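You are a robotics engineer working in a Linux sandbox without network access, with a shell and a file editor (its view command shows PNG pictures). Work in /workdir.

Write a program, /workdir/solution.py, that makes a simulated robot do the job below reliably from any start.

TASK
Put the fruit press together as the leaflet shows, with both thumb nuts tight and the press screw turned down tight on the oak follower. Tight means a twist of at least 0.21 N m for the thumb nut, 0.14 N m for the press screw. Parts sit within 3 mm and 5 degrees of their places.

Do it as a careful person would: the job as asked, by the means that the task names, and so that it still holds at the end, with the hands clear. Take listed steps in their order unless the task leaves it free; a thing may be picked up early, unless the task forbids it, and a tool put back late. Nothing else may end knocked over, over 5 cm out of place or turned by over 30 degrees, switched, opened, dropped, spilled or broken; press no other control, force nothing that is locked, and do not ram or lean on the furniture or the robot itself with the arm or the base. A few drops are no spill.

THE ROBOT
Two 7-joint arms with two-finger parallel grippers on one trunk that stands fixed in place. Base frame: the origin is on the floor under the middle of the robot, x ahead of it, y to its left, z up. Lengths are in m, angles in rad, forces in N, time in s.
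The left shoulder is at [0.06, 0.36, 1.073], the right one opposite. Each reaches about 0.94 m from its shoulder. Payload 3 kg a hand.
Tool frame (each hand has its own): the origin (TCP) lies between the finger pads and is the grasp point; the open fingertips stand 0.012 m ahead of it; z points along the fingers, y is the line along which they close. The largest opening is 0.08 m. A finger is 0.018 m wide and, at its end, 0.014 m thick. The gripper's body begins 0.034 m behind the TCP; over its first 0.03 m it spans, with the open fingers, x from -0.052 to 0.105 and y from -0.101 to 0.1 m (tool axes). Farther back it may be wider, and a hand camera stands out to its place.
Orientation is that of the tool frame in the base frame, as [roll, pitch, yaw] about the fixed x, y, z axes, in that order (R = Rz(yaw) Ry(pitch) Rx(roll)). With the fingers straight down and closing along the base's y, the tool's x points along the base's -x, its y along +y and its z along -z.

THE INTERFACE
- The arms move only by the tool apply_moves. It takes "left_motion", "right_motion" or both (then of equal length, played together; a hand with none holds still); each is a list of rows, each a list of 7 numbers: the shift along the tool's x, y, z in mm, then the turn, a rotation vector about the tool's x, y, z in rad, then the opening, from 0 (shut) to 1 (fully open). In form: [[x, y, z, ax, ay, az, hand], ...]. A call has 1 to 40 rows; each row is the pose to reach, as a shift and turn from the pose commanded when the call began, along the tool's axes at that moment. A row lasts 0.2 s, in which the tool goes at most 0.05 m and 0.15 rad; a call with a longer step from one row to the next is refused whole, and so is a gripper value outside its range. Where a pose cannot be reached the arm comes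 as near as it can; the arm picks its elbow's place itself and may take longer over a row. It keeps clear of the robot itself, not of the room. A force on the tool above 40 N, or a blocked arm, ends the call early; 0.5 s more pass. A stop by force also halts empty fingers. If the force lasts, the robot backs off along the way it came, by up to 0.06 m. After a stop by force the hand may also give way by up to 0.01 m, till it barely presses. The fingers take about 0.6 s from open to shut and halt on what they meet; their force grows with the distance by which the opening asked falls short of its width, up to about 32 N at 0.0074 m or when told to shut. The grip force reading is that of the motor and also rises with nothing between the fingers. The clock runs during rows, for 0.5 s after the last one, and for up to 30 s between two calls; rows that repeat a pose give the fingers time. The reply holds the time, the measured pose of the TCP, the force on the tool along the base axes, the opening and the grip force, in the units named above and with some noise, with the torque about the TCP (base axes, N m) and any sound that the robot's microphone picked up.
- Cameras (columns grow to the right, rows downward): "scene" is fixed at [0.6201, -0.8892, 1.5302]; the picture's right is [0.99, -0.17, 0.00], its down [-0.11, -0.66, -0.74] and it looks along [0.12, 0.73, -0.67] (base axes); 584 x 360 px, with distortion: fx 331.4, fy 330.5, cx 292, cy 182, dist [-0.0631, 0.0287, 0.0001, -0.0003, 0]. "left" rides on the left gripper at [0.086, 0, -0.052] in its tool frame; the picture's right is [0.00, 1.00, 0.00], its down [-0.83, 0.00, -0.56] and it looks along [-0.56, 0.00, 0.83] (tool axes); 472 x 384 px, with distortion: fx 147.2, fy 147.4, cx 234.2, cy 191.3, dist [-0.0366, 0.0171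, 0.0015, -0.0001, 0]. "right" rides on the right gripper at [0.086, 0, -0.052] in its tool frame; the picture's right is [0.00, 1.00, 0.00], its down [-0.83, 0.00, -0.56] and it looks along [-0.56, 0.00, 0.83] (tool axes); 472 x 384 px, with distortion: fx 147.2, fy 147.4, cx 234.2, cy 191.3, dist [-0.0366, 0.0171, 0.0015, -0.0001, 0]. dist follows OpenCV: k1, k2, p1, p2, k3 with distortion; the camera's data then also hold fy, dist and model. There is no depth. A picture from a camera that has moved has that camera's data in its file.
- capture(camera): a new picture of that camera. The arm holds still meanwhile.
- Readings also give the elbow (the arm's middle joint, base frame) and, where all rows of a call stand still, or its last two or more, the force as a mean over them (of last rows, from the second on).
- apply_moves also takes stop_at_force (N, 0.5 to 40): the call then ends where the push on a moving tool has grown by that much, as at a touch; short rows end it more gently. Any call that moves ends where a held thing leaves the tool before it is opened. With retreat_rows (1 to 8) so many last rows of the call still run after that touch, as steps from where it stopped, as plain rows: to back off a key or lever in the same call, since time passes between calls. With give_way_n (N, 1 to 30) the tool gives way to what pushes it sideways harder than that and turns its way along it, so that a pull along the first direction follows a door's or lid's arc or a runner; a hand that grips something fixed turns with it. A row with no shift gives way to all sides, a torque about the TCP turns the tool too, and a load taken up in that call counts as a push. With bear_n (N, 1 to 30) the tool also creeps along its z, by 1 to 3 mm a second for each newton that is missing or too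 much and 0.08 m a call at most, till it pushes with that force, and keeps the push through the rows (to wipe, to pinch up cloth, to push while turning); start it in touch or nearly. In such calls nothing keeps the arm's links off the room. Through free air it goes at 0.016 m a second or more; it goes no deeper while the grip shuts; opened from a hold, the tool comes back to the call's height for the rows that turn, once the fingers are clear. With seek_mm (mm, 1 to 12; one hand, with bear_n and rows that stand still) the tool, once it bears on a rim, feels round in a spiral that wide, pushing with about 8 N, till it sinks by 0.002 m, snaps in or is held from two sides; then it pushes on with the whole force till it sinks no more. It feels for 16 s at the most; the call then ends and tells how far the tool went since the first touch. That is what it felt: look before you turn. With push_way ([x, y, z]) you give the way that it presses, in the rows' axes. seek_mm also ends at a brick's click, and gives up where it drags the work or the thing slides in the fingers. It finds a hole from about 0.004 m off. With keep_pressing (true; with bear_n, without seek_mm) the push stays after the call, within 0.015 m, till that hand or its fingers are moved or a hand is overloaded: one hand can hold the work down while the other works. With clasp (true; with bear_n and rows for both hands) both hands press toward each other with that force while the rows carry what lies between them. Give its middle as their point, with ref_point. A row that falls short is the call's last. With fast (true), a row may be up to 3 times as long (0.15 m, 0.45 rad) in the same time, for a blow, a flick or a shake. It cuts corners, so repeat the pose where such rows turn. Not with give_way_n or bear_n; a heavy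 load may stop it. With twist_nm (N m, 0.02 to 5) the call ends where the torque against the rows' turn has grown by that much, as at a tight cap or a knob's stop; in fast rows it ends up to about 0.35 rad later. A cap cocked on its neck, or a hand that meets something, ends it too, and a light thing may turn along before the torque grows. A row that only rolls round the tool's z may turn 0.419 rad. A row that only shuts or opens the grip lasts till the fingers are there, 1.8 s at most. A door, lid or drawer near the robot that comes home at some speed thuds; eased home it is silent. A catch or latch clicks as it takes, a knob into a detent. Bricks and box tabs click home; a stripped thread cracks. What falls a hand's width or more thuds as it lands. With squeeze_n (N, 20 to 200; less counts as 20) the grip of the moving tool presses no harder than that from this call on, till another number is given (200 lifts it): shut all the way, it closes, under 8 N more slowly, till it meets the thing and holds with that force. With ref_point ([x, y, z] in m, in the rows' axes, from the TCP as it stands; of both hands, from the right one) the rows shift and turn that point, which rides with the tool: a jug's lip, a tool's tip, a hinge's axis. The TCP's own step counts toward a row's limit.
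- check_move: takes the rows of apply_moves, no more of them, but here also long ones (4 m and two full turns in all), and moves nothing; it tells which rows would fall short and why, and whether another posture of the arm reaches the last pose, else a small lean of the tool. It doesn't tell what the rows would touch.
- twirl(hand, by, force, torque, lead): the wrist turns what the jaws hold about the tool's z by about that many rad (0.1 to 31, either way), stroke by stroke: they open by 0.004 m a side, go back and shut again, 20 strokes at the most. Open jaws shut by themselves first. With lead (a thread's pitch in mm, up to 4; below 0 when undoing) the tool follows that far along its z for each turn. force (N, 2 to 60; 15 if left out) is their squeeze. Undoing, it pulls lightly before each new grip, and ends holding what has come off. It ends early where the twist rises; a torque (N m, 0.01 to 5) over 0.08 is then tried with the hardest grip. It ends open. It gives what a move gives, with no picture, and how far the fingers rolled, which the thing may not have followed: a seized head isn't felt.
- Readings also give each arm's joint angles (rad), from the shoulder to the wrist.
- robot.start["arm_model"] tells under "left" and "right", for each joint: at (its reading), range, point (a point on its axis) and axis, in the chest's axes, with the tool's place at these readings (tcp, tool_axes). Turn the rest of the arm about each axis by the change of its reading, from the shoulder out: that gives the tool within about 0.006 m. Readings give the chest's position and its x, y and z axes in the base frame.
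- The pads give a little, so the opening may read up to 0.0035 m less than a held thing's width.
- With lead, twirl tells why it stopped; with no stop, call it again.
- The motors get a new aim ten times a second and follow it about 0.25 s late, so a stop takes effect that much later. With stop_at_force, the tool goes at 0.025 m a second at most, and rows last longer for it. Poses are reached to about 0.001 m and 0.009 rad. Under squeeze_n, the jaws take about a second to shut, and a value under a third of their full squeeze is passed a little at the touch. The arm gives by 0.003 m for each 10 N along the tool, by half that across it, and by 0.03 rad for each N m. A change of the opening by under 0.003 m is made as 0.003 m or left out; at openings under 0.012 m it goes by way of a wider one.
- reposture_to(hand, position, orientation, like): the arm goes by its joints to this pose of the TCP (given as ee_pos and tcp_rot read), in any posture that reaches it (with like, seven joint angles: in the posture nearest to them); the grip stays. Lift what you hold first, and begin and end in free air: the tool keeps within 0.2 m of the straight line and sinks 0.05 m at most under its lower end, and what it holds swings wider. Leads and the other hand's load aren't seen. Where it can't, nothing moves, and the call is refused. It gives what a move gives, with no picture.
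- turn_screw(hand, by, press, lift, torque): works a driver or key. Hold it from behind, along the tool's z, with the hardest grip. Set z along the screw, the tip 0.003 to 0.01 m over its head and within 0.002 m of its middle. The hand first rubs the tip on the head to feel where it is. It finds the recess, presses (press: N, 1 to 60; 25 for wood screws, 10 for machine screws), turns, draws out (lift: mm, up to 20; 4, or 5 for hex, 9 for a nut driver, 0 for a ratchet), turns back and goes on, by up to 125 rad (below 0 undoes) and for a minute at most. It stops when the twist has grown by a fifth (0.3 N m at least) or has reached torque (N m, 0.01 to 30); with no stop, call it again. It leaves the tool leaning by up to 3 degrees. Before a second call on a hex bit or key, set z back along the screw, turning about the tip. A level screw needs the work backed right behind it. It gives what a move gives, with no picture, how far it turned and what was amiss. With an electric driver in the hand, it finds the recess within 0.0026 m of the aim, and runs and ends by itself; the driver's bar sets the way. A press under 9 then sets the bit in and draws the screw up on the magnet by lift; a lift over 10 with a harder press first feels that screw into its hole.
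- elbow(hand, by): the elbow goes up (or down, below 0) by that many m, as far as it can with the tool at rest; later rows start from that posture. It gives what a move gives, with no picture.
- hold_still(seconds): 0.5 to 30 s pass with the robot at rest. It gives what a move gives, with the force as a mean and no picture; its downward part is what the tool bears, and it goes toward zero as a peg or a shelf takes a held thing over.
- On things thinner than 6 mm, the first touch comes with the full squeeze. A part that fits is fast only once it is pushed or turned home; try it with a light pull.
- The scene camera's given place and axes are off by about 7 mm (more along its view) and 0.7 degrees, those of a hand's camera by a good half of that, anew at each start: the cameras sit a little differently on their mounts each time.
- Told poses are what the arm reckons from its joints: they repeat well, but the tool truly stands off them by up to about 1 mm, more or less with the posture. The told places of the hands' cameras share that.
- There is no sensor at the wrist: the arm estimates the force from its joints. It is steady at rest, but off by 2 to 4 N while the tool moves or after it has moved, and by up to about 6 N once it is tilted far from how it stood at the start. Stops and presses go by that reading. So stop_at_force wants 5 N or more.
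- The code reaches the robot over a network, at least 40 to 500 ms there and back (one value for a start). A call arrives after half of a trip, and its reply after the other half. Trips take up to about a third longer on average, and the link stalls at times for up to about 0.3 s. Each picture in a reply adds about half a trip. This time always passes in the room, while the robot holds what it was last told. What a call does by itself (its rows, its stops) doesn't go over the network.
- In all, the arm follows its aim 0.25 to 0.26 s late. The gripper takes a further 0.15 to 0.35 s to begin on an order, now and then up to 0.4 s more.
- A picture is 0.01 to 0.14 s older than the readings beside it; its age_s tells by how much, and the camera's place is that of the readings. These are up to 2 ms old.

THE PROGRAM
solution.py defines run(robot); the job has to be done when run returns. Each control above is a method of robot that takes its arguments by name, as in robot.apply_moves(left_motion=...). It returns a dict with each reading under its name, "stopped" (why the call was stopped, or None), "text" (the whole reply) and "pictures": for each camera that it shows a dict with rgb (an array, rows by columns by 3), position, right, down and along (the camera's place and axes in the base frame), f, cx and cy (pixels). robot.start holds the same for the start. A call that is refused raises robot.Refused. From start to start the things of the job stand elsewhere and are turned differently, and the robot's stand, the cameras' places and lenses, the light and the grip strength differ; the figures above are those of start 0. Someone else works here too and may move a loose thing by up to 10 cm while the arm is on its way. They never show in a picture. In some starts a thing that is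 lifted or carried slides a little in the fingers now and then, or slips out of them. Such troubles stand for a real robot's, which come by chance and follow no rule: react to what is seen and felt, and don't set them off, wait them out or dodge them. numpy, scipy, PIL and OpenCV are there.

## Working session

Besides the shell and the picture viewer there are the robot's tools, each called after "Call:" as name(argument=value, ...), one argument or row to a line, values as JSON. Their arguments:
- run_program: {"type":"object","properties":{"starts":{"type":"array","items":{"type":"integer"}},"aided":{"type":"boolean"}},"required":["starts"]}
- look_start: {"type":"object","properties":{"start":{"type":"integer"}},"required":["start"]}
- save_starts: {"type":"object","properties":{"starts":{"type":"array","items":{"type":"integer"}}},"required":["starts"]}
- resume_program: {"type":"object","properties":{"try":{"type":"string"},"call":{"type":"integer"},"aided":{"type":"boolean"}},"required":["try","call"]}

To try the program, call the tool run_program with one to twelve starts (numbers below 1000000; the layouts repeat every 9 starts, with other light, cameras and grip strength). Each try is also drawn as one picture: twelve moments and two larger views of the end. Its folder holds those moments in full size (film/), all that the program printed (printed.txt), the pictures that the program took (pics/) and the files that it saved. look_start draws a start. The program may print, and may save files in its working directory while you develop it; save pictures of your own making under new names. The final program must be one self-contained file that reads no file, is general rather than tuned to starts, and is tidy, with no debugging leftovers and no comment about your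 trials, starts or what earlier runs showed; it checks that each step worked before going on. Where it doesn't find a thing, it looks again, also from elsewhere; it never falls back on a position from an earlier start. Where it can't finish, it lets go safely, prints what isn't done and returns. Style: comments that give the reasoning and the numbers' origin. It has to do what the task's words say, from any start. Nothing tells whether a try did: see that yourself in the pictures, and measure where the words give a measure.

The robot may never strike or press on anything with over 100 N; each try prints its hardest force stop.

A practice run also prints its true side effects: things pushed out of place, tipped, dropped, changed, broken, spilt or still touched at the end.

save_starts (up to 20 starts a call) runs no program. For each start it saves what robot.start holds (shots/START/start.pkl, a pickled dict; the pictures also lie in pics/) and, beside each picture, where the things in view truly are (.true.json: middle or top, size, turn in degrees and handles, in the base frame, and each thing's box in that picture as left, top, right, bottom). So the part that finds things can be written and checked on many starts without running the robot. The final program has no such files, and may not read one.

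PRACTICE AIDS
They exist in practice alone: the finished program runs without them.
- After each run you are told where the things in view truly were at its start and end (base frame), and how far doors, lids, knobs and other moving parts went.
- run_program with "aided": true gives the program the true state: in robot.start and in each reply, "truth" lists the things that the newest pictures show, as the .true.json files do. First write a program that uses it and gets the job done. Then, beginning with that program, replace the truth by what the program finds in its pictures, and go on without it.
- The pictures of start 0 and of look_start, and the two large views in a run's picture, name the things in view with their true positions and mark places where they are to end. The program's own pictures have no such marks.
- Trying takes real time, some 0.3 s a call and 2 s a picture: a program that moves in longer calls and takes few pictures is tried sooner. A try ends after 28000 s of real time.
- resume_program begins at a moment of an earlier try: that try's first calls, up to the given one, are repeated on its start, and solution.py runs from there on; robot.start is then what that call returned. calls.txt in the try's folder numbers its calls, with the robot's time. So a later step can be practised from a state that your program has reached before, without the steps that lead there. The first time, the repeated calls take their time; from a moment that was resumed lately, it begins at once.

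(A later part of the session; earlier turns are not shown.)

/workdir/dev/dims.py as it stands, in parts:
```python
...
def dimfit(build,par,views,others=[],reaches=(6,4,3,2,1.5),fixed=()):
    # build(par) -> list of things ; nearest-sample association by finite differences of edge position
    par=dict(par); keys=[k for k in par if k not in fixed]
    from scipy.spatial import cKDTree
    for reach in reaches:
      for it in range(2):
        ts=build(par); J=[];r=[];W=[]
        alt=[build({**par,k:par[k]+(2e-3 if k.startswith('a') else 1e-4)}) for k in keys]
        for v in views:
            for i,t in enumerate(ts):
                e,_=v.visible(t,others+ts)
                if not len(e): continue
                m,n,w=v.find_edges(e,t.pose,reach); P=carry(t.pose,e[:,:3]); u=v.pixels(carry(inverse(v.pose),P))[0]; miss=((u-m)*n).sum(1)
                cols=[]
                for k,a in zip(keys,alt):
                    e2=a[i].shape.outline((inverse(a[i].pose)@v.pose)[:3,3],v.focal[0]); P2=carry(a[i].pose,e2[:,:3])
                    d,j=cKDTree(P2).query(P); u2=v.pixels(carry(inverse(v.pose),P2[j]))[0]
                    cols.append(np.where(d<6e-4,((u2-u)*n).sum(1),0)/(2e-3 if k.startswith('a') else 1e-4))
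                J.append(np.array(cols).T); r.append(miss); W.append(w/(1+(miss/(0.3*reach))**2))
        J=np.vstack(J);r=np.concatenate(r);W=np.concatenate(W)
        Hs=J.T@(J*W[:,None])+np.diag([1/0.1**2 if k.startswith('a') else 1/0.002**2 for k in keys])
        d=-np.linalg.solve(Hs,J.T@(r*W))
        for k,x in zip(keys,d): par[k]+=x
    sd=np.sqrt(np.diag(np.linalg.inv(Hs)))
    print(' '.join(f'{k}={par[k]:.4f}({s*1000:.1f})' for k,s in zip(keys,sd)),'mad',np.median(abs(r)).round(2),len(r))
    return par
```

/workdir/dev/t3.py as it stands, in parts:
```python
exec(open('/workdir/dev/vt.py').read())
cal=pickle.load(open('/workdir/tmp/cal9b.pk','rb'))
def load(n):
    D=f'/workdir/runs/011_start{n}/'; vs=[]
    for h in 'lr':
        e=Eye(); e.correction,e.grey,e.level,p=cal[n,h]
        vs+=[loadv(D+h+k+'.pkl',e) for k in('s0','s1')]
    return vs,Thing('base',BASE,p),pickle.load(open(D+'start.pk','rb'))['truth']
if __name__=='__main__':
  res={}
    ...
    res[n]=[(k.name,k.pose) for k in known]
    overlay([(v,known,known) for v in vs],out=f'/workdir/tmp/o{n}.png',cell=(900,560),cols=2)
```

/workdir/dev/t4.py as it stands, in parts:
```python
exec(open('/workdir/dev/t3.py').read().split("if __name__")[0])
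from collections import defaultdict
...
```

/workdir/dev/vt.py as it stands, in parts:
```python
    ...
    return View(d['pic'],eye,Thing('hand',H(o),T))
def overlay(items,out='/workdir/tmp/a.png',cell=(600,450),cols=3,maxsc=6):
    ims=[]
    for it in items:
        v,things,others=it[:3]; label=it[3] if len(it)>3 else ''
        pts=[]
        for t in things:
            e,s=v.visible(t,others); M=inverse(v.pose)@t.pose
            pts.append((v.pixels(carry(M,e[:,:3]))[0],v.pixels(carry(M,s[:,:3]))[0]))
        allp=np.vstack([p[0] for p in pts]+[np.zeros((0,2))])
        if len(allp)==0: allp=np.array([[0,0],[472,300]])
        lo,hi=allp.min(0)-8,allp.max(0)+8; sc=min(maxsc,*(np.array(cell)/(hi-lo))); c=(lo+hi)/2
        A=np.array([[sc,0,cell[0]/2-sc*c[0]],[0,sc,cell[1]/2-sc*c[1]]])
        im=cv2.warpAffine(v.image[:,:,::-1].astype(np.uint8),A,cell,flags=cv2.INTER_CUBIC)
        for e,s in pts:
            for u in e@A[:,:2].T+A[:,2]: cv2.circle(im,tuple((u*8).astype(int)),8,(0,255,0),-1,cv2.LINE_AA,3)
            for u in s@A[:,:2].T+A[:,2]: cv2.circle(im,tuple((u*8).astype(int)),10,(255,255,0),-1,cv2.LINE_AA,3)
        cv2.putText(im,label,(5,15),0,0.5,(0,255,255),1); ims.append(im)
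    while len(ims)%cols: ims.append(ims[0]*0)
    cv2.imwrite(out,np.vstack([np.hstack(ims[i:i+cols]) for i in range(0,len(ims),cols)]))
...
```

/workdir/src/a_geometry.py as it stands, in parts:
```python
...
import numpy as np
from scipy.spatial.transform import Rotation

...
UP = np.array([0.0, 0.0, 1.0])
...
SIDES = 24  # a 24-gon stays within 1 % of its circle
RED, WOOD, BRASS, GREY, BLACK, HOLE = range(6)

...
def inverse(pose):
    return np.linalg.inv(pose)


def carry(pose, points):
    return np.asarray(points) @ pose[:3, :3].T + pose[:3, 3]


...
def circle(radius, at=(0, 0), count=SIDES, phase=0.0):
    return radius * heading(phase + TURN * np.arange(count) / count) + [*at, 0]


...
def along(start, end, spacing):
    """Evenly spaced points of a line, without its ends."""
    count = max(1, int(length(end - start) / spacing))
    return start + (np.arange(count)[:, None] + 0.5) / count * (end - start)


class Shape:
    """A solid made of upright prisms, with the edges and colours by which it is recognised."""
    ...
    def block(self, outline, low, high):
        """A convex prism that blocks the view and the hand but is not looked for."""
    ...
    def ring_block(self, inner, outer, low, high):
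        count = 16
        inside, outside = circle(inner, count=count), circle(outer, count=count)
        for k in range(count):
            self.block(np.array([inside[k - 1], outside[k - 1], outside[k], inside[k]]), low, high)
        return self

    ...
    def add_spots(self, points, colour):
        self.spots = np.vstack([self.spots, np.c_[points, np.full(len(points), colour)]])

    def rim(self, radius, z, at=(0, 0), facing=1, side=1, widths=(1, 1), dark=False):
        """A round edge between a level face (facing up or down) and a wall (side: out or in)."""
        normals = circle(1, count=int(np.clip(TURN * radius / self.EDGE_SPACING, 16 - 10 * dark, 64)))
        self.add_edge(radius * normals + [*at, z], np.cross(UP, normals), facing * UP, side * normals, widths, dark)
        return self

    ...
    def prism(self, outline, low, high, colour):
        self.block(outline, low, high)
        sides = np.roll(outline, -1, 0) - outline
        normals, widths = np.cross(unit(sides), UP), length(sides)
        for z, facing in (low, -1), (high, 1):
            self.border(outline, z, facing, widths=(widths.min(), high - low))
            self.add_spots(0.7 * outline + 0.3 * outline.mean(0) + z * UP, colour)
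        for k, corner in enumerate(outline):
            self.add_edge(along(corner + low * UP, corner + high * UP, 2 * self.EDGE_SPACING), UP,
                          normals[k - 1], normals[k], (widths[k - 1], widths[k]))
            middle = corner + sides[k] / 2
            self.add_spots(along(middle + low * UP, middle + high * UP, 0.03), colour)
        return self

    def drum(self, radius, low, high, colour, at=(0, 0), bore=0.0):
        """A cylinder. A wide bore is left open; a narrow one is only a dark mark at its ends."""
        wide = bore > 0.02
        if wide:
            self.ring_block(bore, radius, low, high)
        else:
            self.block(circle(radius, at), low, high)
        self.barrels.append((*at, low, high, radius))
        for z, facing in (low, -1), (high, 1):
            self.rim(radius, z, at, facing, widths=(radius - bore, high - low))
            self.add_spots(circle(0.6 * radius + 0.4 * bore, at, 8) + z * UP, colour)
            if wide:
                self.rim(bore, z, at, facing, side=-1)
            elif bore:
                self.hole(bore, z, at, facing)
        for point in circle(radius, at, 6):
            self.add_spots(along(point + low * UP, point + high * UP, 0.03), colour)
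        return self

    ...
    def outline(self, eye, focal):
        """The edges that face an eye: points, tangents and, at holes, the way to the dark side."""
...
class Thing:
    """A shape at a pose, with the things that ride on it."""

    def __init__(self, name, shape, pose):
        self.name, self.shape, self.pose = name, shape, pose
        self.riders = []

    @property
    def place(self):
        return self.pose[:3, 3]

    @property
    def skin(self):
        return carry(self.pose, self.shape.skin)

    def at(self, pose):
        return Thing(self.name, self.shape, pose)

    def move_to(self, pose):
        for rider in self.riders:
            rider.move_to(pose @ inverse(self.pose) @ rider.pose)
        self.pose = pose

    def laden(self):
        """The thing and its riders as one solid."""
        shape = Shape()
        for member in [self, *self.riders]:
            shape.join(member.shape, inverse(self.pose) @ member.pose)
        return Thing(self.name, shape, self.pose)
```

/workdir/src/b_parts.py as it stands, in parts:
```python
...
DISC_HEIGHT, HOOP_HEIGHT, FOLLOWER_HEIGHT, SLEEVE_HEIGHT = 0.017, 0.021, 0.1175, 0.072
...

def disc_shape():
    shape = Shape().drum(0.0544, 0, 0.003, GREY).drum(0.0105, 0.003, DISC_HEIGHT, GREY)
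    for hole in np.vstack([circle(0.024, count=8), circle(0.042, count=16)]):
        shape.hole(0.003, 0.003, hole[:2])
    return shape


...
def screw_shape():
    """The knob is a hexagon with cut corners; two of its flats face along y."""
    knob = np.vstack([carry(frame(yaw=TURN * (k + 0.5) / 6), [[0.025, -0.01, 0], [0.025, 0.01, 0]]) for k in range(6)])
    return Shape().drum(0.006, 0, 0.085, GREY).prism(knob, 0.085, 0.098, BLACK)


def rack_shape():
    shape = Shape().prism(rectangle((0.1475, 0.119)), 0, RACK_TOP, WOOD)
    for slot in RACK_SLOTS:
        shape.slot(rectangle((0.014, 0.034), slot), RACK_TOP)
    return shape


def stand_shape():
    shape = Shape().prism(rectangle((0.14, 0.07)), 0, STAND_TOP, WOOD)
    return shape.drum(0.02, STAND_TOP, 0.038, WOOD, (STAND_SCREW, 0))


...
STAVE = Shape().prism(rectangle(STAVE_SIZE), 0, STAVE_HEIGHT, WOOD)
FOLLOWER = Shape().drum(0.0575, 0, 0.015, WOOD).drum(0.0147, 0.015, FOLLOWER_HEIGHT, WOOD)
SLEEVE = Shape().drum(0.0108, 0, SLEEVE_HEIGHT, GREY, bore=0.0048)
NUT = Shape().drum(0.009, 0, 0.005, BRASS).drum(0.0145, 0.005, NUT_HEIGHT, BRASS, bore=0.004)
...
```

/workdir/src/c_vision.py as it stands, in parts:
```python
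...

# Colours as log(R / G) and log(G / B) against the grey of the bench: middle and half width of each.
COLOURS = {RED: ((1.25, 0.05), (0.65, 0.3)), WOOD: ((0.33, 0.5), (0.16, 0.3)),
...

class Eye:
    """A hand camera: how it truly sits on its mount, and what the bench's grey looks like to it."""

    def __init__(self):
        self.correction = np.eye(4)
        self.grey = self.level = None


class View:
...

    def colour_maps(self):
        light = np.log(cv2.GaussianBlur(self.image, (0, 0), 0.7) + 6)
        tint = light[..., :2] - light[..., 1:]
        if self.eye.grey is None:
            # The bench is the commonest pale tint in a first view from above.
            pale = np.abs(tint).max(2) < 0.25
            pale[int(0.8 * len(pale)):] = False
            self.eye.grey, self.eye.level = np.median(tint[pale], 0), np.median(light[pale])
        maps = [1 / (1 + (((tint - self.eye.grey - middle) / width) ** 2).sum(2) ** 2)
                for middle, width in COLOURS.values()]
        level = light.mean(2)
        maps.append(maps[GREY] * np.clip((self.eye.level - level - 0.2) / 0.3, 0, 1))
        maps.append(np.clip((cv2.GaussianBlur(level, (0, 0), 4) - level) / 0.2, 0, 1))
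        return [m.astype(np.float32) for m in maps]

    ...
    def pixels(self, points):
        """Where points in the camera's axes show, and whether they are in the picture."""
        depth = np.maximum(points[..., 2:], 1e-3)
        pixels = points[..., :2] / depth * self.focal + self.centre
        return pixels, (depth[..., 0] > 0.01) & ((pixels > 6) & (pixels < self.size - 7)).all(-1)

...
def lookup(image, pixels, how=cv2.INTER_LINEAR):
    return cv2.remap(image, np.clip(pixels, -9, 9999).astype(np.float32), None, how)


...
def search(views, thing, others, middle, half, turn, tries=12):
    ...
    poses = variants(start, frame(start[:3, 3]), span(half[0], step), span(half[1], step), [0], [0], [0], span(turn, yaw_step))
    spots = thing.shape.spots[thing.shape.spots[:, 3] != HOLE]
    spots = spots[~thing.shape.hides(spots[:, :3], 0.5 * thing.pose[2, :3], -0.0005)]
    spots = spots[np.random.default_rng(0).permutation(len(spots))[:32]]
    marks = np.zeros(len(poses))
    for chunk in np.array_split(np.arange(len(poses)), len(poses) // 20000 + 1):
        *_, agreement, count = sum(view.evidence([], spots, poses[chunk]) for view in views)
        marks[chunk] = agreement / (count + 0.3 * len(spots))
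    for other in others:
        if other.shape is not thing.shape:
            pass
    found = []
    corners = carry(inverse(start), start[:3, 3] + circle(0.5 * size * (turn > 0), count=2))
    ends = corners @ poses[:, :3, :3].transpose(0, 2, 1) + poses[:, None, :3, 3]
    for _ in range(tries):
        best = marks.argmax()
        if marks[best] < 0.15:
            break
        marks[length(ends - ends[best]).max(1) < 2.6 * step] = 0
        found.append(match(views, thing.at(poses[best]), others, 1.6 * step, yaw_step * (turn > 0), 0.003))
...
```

```bash
cd /workdir; python3 - <<'E'
s=open('src/a_geometry.py').read()
s=s.replace("RED, WOOD, BRASS, GREY, BLACK, HOLE = range(6)","RED, OAK, WALNUT, BRASS, PALE, BLACK, HOLE, MIRROR = range(8)")
s=s.replace("from scipy.spatial.transform","from scipy.spatial import cKDTree\nfrom scipy.spatial.transform")
s=s.replace('''        self.spots = np.vstack([self.spots, np.c_[points, np.full(len(points), colour)]])
''','''        if colour != MIRROR:
            self.spots = np.vstack([self.spots, np.c_[points, np.full(len(points), colour)]])
''')
s=s.replace("def drum(self, radius, low, high, colour, at=(0, 0), bore=0.0):","def drum(self, radius, low, high, colour, at=(0, 0), bore=0.0, ends=None):")
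s=s.replace('''        """A cylinder. A wide bore is left open; a narrow one is only a dark mark at its ends."""
        wide = bore > 0.02
        if wide:
            self.ring_block(bore, radius, low, high)
        else:
            self.block(circle(radius, at), low, high)
        self.barrels''','''        """A cylinder, whose ends may have another colour. Its bore is only a dark mark."""
        self.block(circle(radius, at), low, high).barrels''')
s=s.replace('''at, 8) + z * UP, colour)
            if wide:
                self.rim(bore, z, at, facing, side=-1)
            elif bore:''','''at, 6) + z * UP, colour if ends is None else ends)
            if bore:''')
s=s.replace('''            self.add_spots(0.7 * outline + 0.3 * outline.mean(0) + z * UP, colour)
''','''            inset = 0.8 * outline + 0.2 * outline.mean(0) + z * UP
            self.add_spots(np.vstack([along(a, b, 0.03) for a, b in zip(inset, np.roll(inset, -1, 0))]), colour)
''')
open('src/a_geometry.py','w').write(s)
s=open('src/b_parts.py').read()
s=s.replace('''def disc_shape():
    shape = Shape().drum(0.0544, 0, 0.003, GREY).drum(0.0105, 0.003, DISC_HEIGHT, GREY)
    for hole in np.vstack([circle(0.024, count=8), circle(0.042, count=16)]):
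        shape.hole(0.003, 0.003, hole[:2])
    return shape
''','''def disc_shape():
    shape = Shape().drum(0.0544, 0, 0.003, MIRROR, ends=PALE).drum(0.0105, 0.003, DISC_HEIGHT, MIRROR)
    shape.add_spots(circle(0.05, count=12) + 0.003 * UP, PALE)
    return shape
''')
s=s.replace("drum(0.006, 0, 0.085, GREY)","drum(0.006, 0, 0.085, MIRROR)").replace("RACK_TOP, WOOD","RACK_TOP, WALNUT").replace("STAND_TOP, WOOD","STAND_TOP, WALNUT").replace("0.038, WOOD","0.038, WALNUT")
s=s.replace("FOLLOWER_HEIGHT, WOOD)","FOLLOWER_HEIGHT, OAK, ends=PALE)").replace("SLEEVE_HEIGHT, GREY, bore=0.0048","SLEEVE_HEIGHT, MIRROR, bore=0.0048, ends=PALE").replace("WOOD","OAK")
open('src/b_parts.py','w').write(s)
s=open('src/c_vision.py').read()
a=s.index("# Colours as log"); b=s.index("class Eye")
s=s[:a]+'''# Colours as log(R / G), log(G / B) and log brightness, less those of the bench: middles and half widths.
COLOURS = {RED: ((1.15, 0.07, -0.5), (0.7, 0.25, 2)), OAK: ((0.29, 0.38, 0), (0.15, 0.19, 1)),
           WALNUT: ((0.17, 0.19, -0.4), (0.11, 0.13, 0.9)), BRASS: ((0.27, 0.85, -0.2), (0.2, 0.48, 1.2)),
           PALE: ((0.05, 0.06, 0.45), (0.12, 0.12, 0.48)), BLACK: ((0.04, 0.02, -0.9), (0.13, 0.13, 0.62))}


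'''+s[b:]
a=s.index("    def colour_maps"); b=s.index("    @property\n    def pose")
s=s[:a]+'''    def colour_maps(self):
        light = np.log(cv2.GaussianBlur(self.image, (0, 0), 0.7) + 6)
        level = light.mean(2)
        tint = np.dstack([light[..., :2] - light[..., 1:], level])
        if self.eye.grey is None:
            # The bench is the commonest grey in a first view from above.
            greys = tint[:int(0.8 * len(tint))].reshape(-1, 3)
            self.eye.grey = np.median(greys[np.abs(greys[:, :2]).max(1) < 0.25], 0)
        maps = [1 / (1 + (((tint - self.eye.grey - middle) / width) ** 2).sum(2) ** 2)
                for middle, width in COLOURS.values()]
        maps.append(np.clip((cv2.GaussianBlur(level, (0, 0), 4) - level) / 0.2, 0, 1))
        return [m.astype(np.float32) for m in maps]

'''+s[b:]
s=s.replace("self.grey = self.level = None","self.grey = None")
s=s.replace('''    for other in others:
        if other.shape is not thing.shape:
            pass
''','''    taken = [other.skin[:, :2] for other in others if other is not thing]
    if taken:
        room = 0.3 * np.ptp(thing.skin[:, :2], axis=0).min()
        marks[cKDTree(np.vstack(taken)).query(poses[:, :2, 3], distance_upper_bound=room)[0] < room] = 0
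''')
open('src/c_vision.py','w').write(s)
import pickle,numpy as np
c=pickle.load(open('tmp/cal9b.pk','rb'))
pickle.dump({k:(v[0],np.r_[v[1],v[2]],0,v[3]) for k,v in c.items()},open('tmp/cal9b.pk','wb'))
E
sed -i 's/^    overlay(/    if 0: overlay(/' dev/t3.py; python3 dev/t3.py 1 2 3 4 5 6 7 8 9 | sed 's/0\./\./g' | cut -c1-110
```

```text
1 rack ['.46@.628,.367', '.46@.628,.367', '.21@.583,.340', '.19@.672,.394'] 1.9
1 rack ['.50@.754,-.131', '.50@.754,-.131', '.49@.754,-.131', '.49@.753,-.131'] 1.9
1 stand ['.43@.596,.504', '.43@.596,.504', '.14@.668,.538', '.12@.671,.531'] 1.8
1 hoop ['.58@.832,.404', '.58@.832,.404', '.58@.832,.404', '.58@.832,.404'] .2
1 disc ['.73@.755,.599', '.73@.755,.599', '.73@.755,.599', '.73@.755,.599'] .2
1 follower ['.51@.913,-.120', '.51@.913,-.120', '.51@.913,-.120', '.51@.912,-.121'] .2
1 bar ['.60@.882,-.240', '.60@.882,-.240', '.60@.882,-.240', '.60@.882,-.240'] 1.4
1 nut ['.61@.788,-.355', '.55@.930,-.300', '.01@.832,-.061', '.00@.817,-.091'] .2
1 nut ['.55@.930,-.300', '.01@.832,-.061', '.01@.851,-.106', '.00@.817,-.091'] .2
2 rack ['.51@.656,.298', '.50@.656,.298', '.32@.606,.313', '.24@.706,.284'] 1.7
2 rack ['.48@.711,-.235', '.48@.711,-.235', '.48@.711,-.235', '.39@.659,-.239'] 1.9
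2 stand ['.43@.644,.455', '.43@.644,.455', '.18@.653,.473', '.12@.719,.429'] 1.7
2 hoop ['.63@.857,.306', '.63@.857,.306', '.63@.857,.306', '.26@.859,.323'] .2
2 disc ['.77@.839,.467', '.77@.839,.467', '.77@.839,.467', '.77@.839,.467'] .2
2 follower ['.53@.911,-.221', '.53@.911,-.221', '.53@.911,-.221', '.41@.919,-.218'] .3
2 bar ['.66@.878,-.344', '.66@.878,-.344', '.66@.878,-.344', '.66@.878,-.344'] 1.3
2 nut ['.67@.740,-.453', '.66@.801,-.456', '.04@.738,-.163', '.01@1.010,-.665'] .2
2 nut ['.66@.801,-.456', '.66@.801,-.456', '.04@.738,-.163', '.01@1.010,-.665'] .2
3 rack ['.48@.712,.123', '.48@.712,.123', '.48@.712,.123', '.48@.712,.123'] 1.8
3 rack ['.42@.666,-.413', '.42@.666,-.413', '.42@.666,-.413', '.42@.666,-.413'] 1.7
3 stand ['.41@.734,.254', '.12@.704,.292', '.08@.926,.571', '.06@.989,.037'] 1.5
3 hoop ['.64@.897,.112', '.37@.882,.122', '.06@1.004,.058', '.06@1.004,.058'] .2
3 disc ['.45@.945,.293', '.45@.945,.293', '.45@.945,.293', '.45@.945,.293'] .2
3 follower ['.48@.867,-.418', '.48@.867,-.418', '.48@.867,-.418', '.48@.867,-.418'] .3
3 bar ['.69@.698,-.532', '.69@.698,-.532', '.69@.698,-.532', '.69@.698,-.532'] 1.3
3 nut ['.67@.663,-.584', '.67@.663,-.584', '.66@.663,-.584', '.62@.755,-.592'] .2
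3 nut ['.62@.755,-.592', '.62@.755,-.592', '.07@.519,-.527', '.05@.514,-.573'] .1
4 rack ['.53@.667,.296', '.53@.667,.296', '.53@.667,.296', '.33@.615,.288'] 1.7
4 rack ['.46@.707,-.234', '.46@.707,-.234', '.36@.656,-.240', '.21@.759,-.228'] 1.8
4 stand ['.48@.658,.463', '.48@.658,.463', '.16@.736,.481', '.15@.662,.490'] 1.7
4 hoop ['.63@.872,.304', '.63@.872,.304', '.62@.872,.304', '.06@1.036,.469'] .2
4 disc ['.80@.849,.515', '.80@.849,.515', '.80@.849,.515', '.80@.849,.515'] .2
4 follower ['.53@.861,-.212', '.53@.861,-.212', '.53@.861,-.212', '.53@.861,-.212'] .3
4 bar ['.68@.773,-.337', '.68@.773,-.337', '.68@.773,-.337', '.68@.773,-.337'] 1.3
4 nut ['.62@.842,-.426', '.60@.906,-.400', '.08@.782,-.147', '-.04@.931,-.165'] .2
4 nut ['.60@.906,-.400', '.11@.656,-.677', '.08@.782,-.147', '-.04@.931,-.165'] .2
5 rack ['.52@.688,.182', '.52@.688,.182', '.38@.636,.177', '.26@.739,.189'] 1.9
5 rack ['.43@.683,-.349', '.43@.683,-.349', '.34@.632,-.343', '.34@.632,-.343'] 1.7
5 stand ['.45@.748,.346', '.01@.967,.562', '.01@1.020,.601', '-.01@1.015,.597'] 1.6
5 hoop ['.54@.883,.200', '.40@.869,.210', '.40@.869,.210', '.39@.870,.211'] .2
5 disc ['.65@.910,.369', '.65@.910,.369', '.07@.985,.088', '.05@.984,.093'] .2
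5 follower ['.56@.914,-.334', '.56@.914,-.334', '.56@.914,-.334', '.56@.914,-.334'] .3
5 bar ['.68@.798,-.454', '.68@.798,-.454', '.68@.798,-.454', '.68@.798,-.454'] 1.5
5 nut ['.66@.723,-.515', '.62@.804,-.389', '.11@.582,-.766', '.08@.584,-.718'] .1
5 nut ['.62@.804,-.389', '.11@.582,-.766', '.08@.584,-.718', '.08@.752,-.316'] .1
6 rack ['.51@.708,.221', '.51@.708,.221', '.51@.708,.221', '.34@.657,.232'] 1.9
6 rack ['.45@.712,-.321', '.45@.712,-.321', '.23@.764,-.321', '.23@.764,-.321'] 2.0
6 stand ['.03@1.028,.610', '.02@1.028,.606', '.01@1.012,.592', '-.00@1.003,.585'] 1.5
6 hoop ['.64@.903,.180', '.64@.903,.180', '.64@.903,.180', '.28@.875,.179'] .2
6 disc ['.76@.909,.355', '.76@.909,.355', '.76@.909,.355', '.76@.909,.355'] .2
6 follower ['.46@.869,-.316', '.46@.869,-.316', '.46@.869,-.316', '.11@.849,-.347'] .3
6 bar ['.67@.856,-.449', '.67@.856,-.449', '.67@.856,-.449', '.67@.856,-.449'] 1.4
6 nut ['.70@.660,-.440', '.70@.660,-.440', '.61@.890,-.514', '.61@.890,-.514'] .2
6 nut ['.61@.890,-.514', '.61@.890,-.514', '.12@.689,-.779', '.06@.938,-.310'] .2
7 rack ['.53@.690,.234', '.53@.690,.234', '.53@.690,.234', '.53@.690,.234'] 1.8
7 rack ['.44@.673,-.249', '.32@.621,-.247', '.32@.621,-.247', '.23@.725,-.250'] 1.7
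7 stand ['.48@.704,.403', '.15@.782,.415', '.14@.781,.390', '.13@.709,.384'] 1.7
7 hoop ['.56@.922,.247', '.56@.922,.247', '.56@.922,.247', '.40@.907,.255'] .2
7 disc ['.72@.893,.418', '.72@.893,.418', '.72@.893,.418', '.72@.893,.418'] .2
7 follower ['.50@.828,-.248', '.50@.828,-.248', '.50@.828,-.248', '.50@.828,-.248'] .3
7 bar ['.63@.784,-.413', '.63@.784,-.413', '.63@.784,-.413', '.63@.784,-.413'] 1.3
7 nut ['.61@.759,-.517', '.61@.759,-.517', '.52@.748,-.351', '.09@.584,-.248'] .1
7 nut ['.52@.748,-.351', '.13@.590,-.711', '.09@.584,-.248', '.06@.584,-.253'] .1
8 rack ['.52@.645,.333', '.52@.645,.333', '.31@.595,.320', '.31@.595,.320'] 1.6
8 rack ['.47@.756,-.157', '.47@.756,-.157', '.47@.756,-.157', '.19@.744,-.155'] 1.7
8 stand ['.46@.645,.535', '.18@.651,.554', '.10@1.037,.279', '.07@1.010,.284'] 1.7
8 hoop ['.69@.848,.404', '.69@.848,.404', '.69@.848,.404', '.32@.837,.419'] .2
8 disc ['.68@.855,.593', '.68@.855,.593', '.68@.855,.593', '.19@1.019,.240'] .2
8 follower ['.49@.922,-.121', '.49@.922,-.121', '.49@.922,-.121', '.19@.911,-.129'] .2
8 bar ['.68@.820,-.281', '.68@.820,-.281', '.68@.820,-.281', '.68@.820,-.281'] 1.3
8 nut ['.56@.774,-.348', '.50@.861,-.368', '.36@.876,-.098', '.10@.708,-.583'] .2
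8 nut ['.50@.861,-.368', '.36@.876,-.098', '.10@.708,-.583', '.05@.852,-.147'] .2
9 rack ['.48@.674,.252', '.48@.674,.252', '.48@.674,.252', '.31@.623,.260'] 1.8
9 rack ['.45@.687,-.296', '.45@.687,-.296', '.45@.687,-.296', '.36@.635,-.302'] 1.9
9 stand ['.48@.734,.393', '.17@.811,.412', '.15@.813,.396', '.13@1.027,.154'] 1.8
9 hoop ['.53@.881,.218', '.53@.881,.218', '.53@.881,.218', '.34@.869,.230'] .2
9 disc ['.74@.912,.427', '.74@.913,.427', '.74@.913,.427', '.74@.913,.427'] .2
9 follower ['.54@.872,-.296', '.54@.871,-.296', '.54@.871,-.296', '.54@.871,-.296'] .2
9 bar ['.67@.839,-.424', '.67@.839,-.424', '.67@.839,-.424', '.67@.839,-.424'] 1.3
9 nut ['.67@.711,-.496', '.67@.711,-.496', '.63@.815,-.511', '.63@.815,-.511'] .2
9 nut ['.63@.815,-.511', '.63@.815,-.511', '.63@.815,-.511', '.14@.568,-.729'] .2
```

```bash
cd /workdir; cat > dev/t5.py <<'E'
exec(open('/workdir/dev/t3.py').read().split("if __name__")[0])
ims=[]
for n in range(1,10):
    vs,b,T=load(n); im=None
    xs,ys=np.meshgrid(np.arange(1.25,0.42,-0.002),np.arange(0.85,-0.75,-0.0026),indexing='ij')
    P=np.dstack([xs,ys,0*xs+0.74]); ps=[]
    for v in vs[0],vs[2]:
        u,ins=v.pixels(carry(inverse(v.pose),P)); ps.append(lookup(v.image,u)*ins[...,None])
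    im=np.where((ys>b.place[1]-0.15)[...,None],ps[0],ps[1])[:,:,::-1].astype(np.uint8).copy()
    for x in np.arange(0.5,1.25,0.1): r=int((1.25-x)/0.002); cv2.line(im,(0,r),(700,r),(0,255,0),1); cv2.putText(im,f'{x:.1f}',(0,r),0,0.4,(0,255,255))
    for y in np.arange(-0.6,0.85,0.2): c=int((0.85-y)/0.0026); cv2.line(im,(c,0),(c,700),(0,160,0),1); cv2.putText(im,f'{y:.1f}',(c,10),0,0.4,(0,255,255))
    ims.append(im)
cv2.imwrite('/workdir/tmp/a.png',np.vstack([np.hstack(ims[i:i+3]) for i in(0,3,6)]))
E
python3 dev/t5.py
```

```text
(no output)
```

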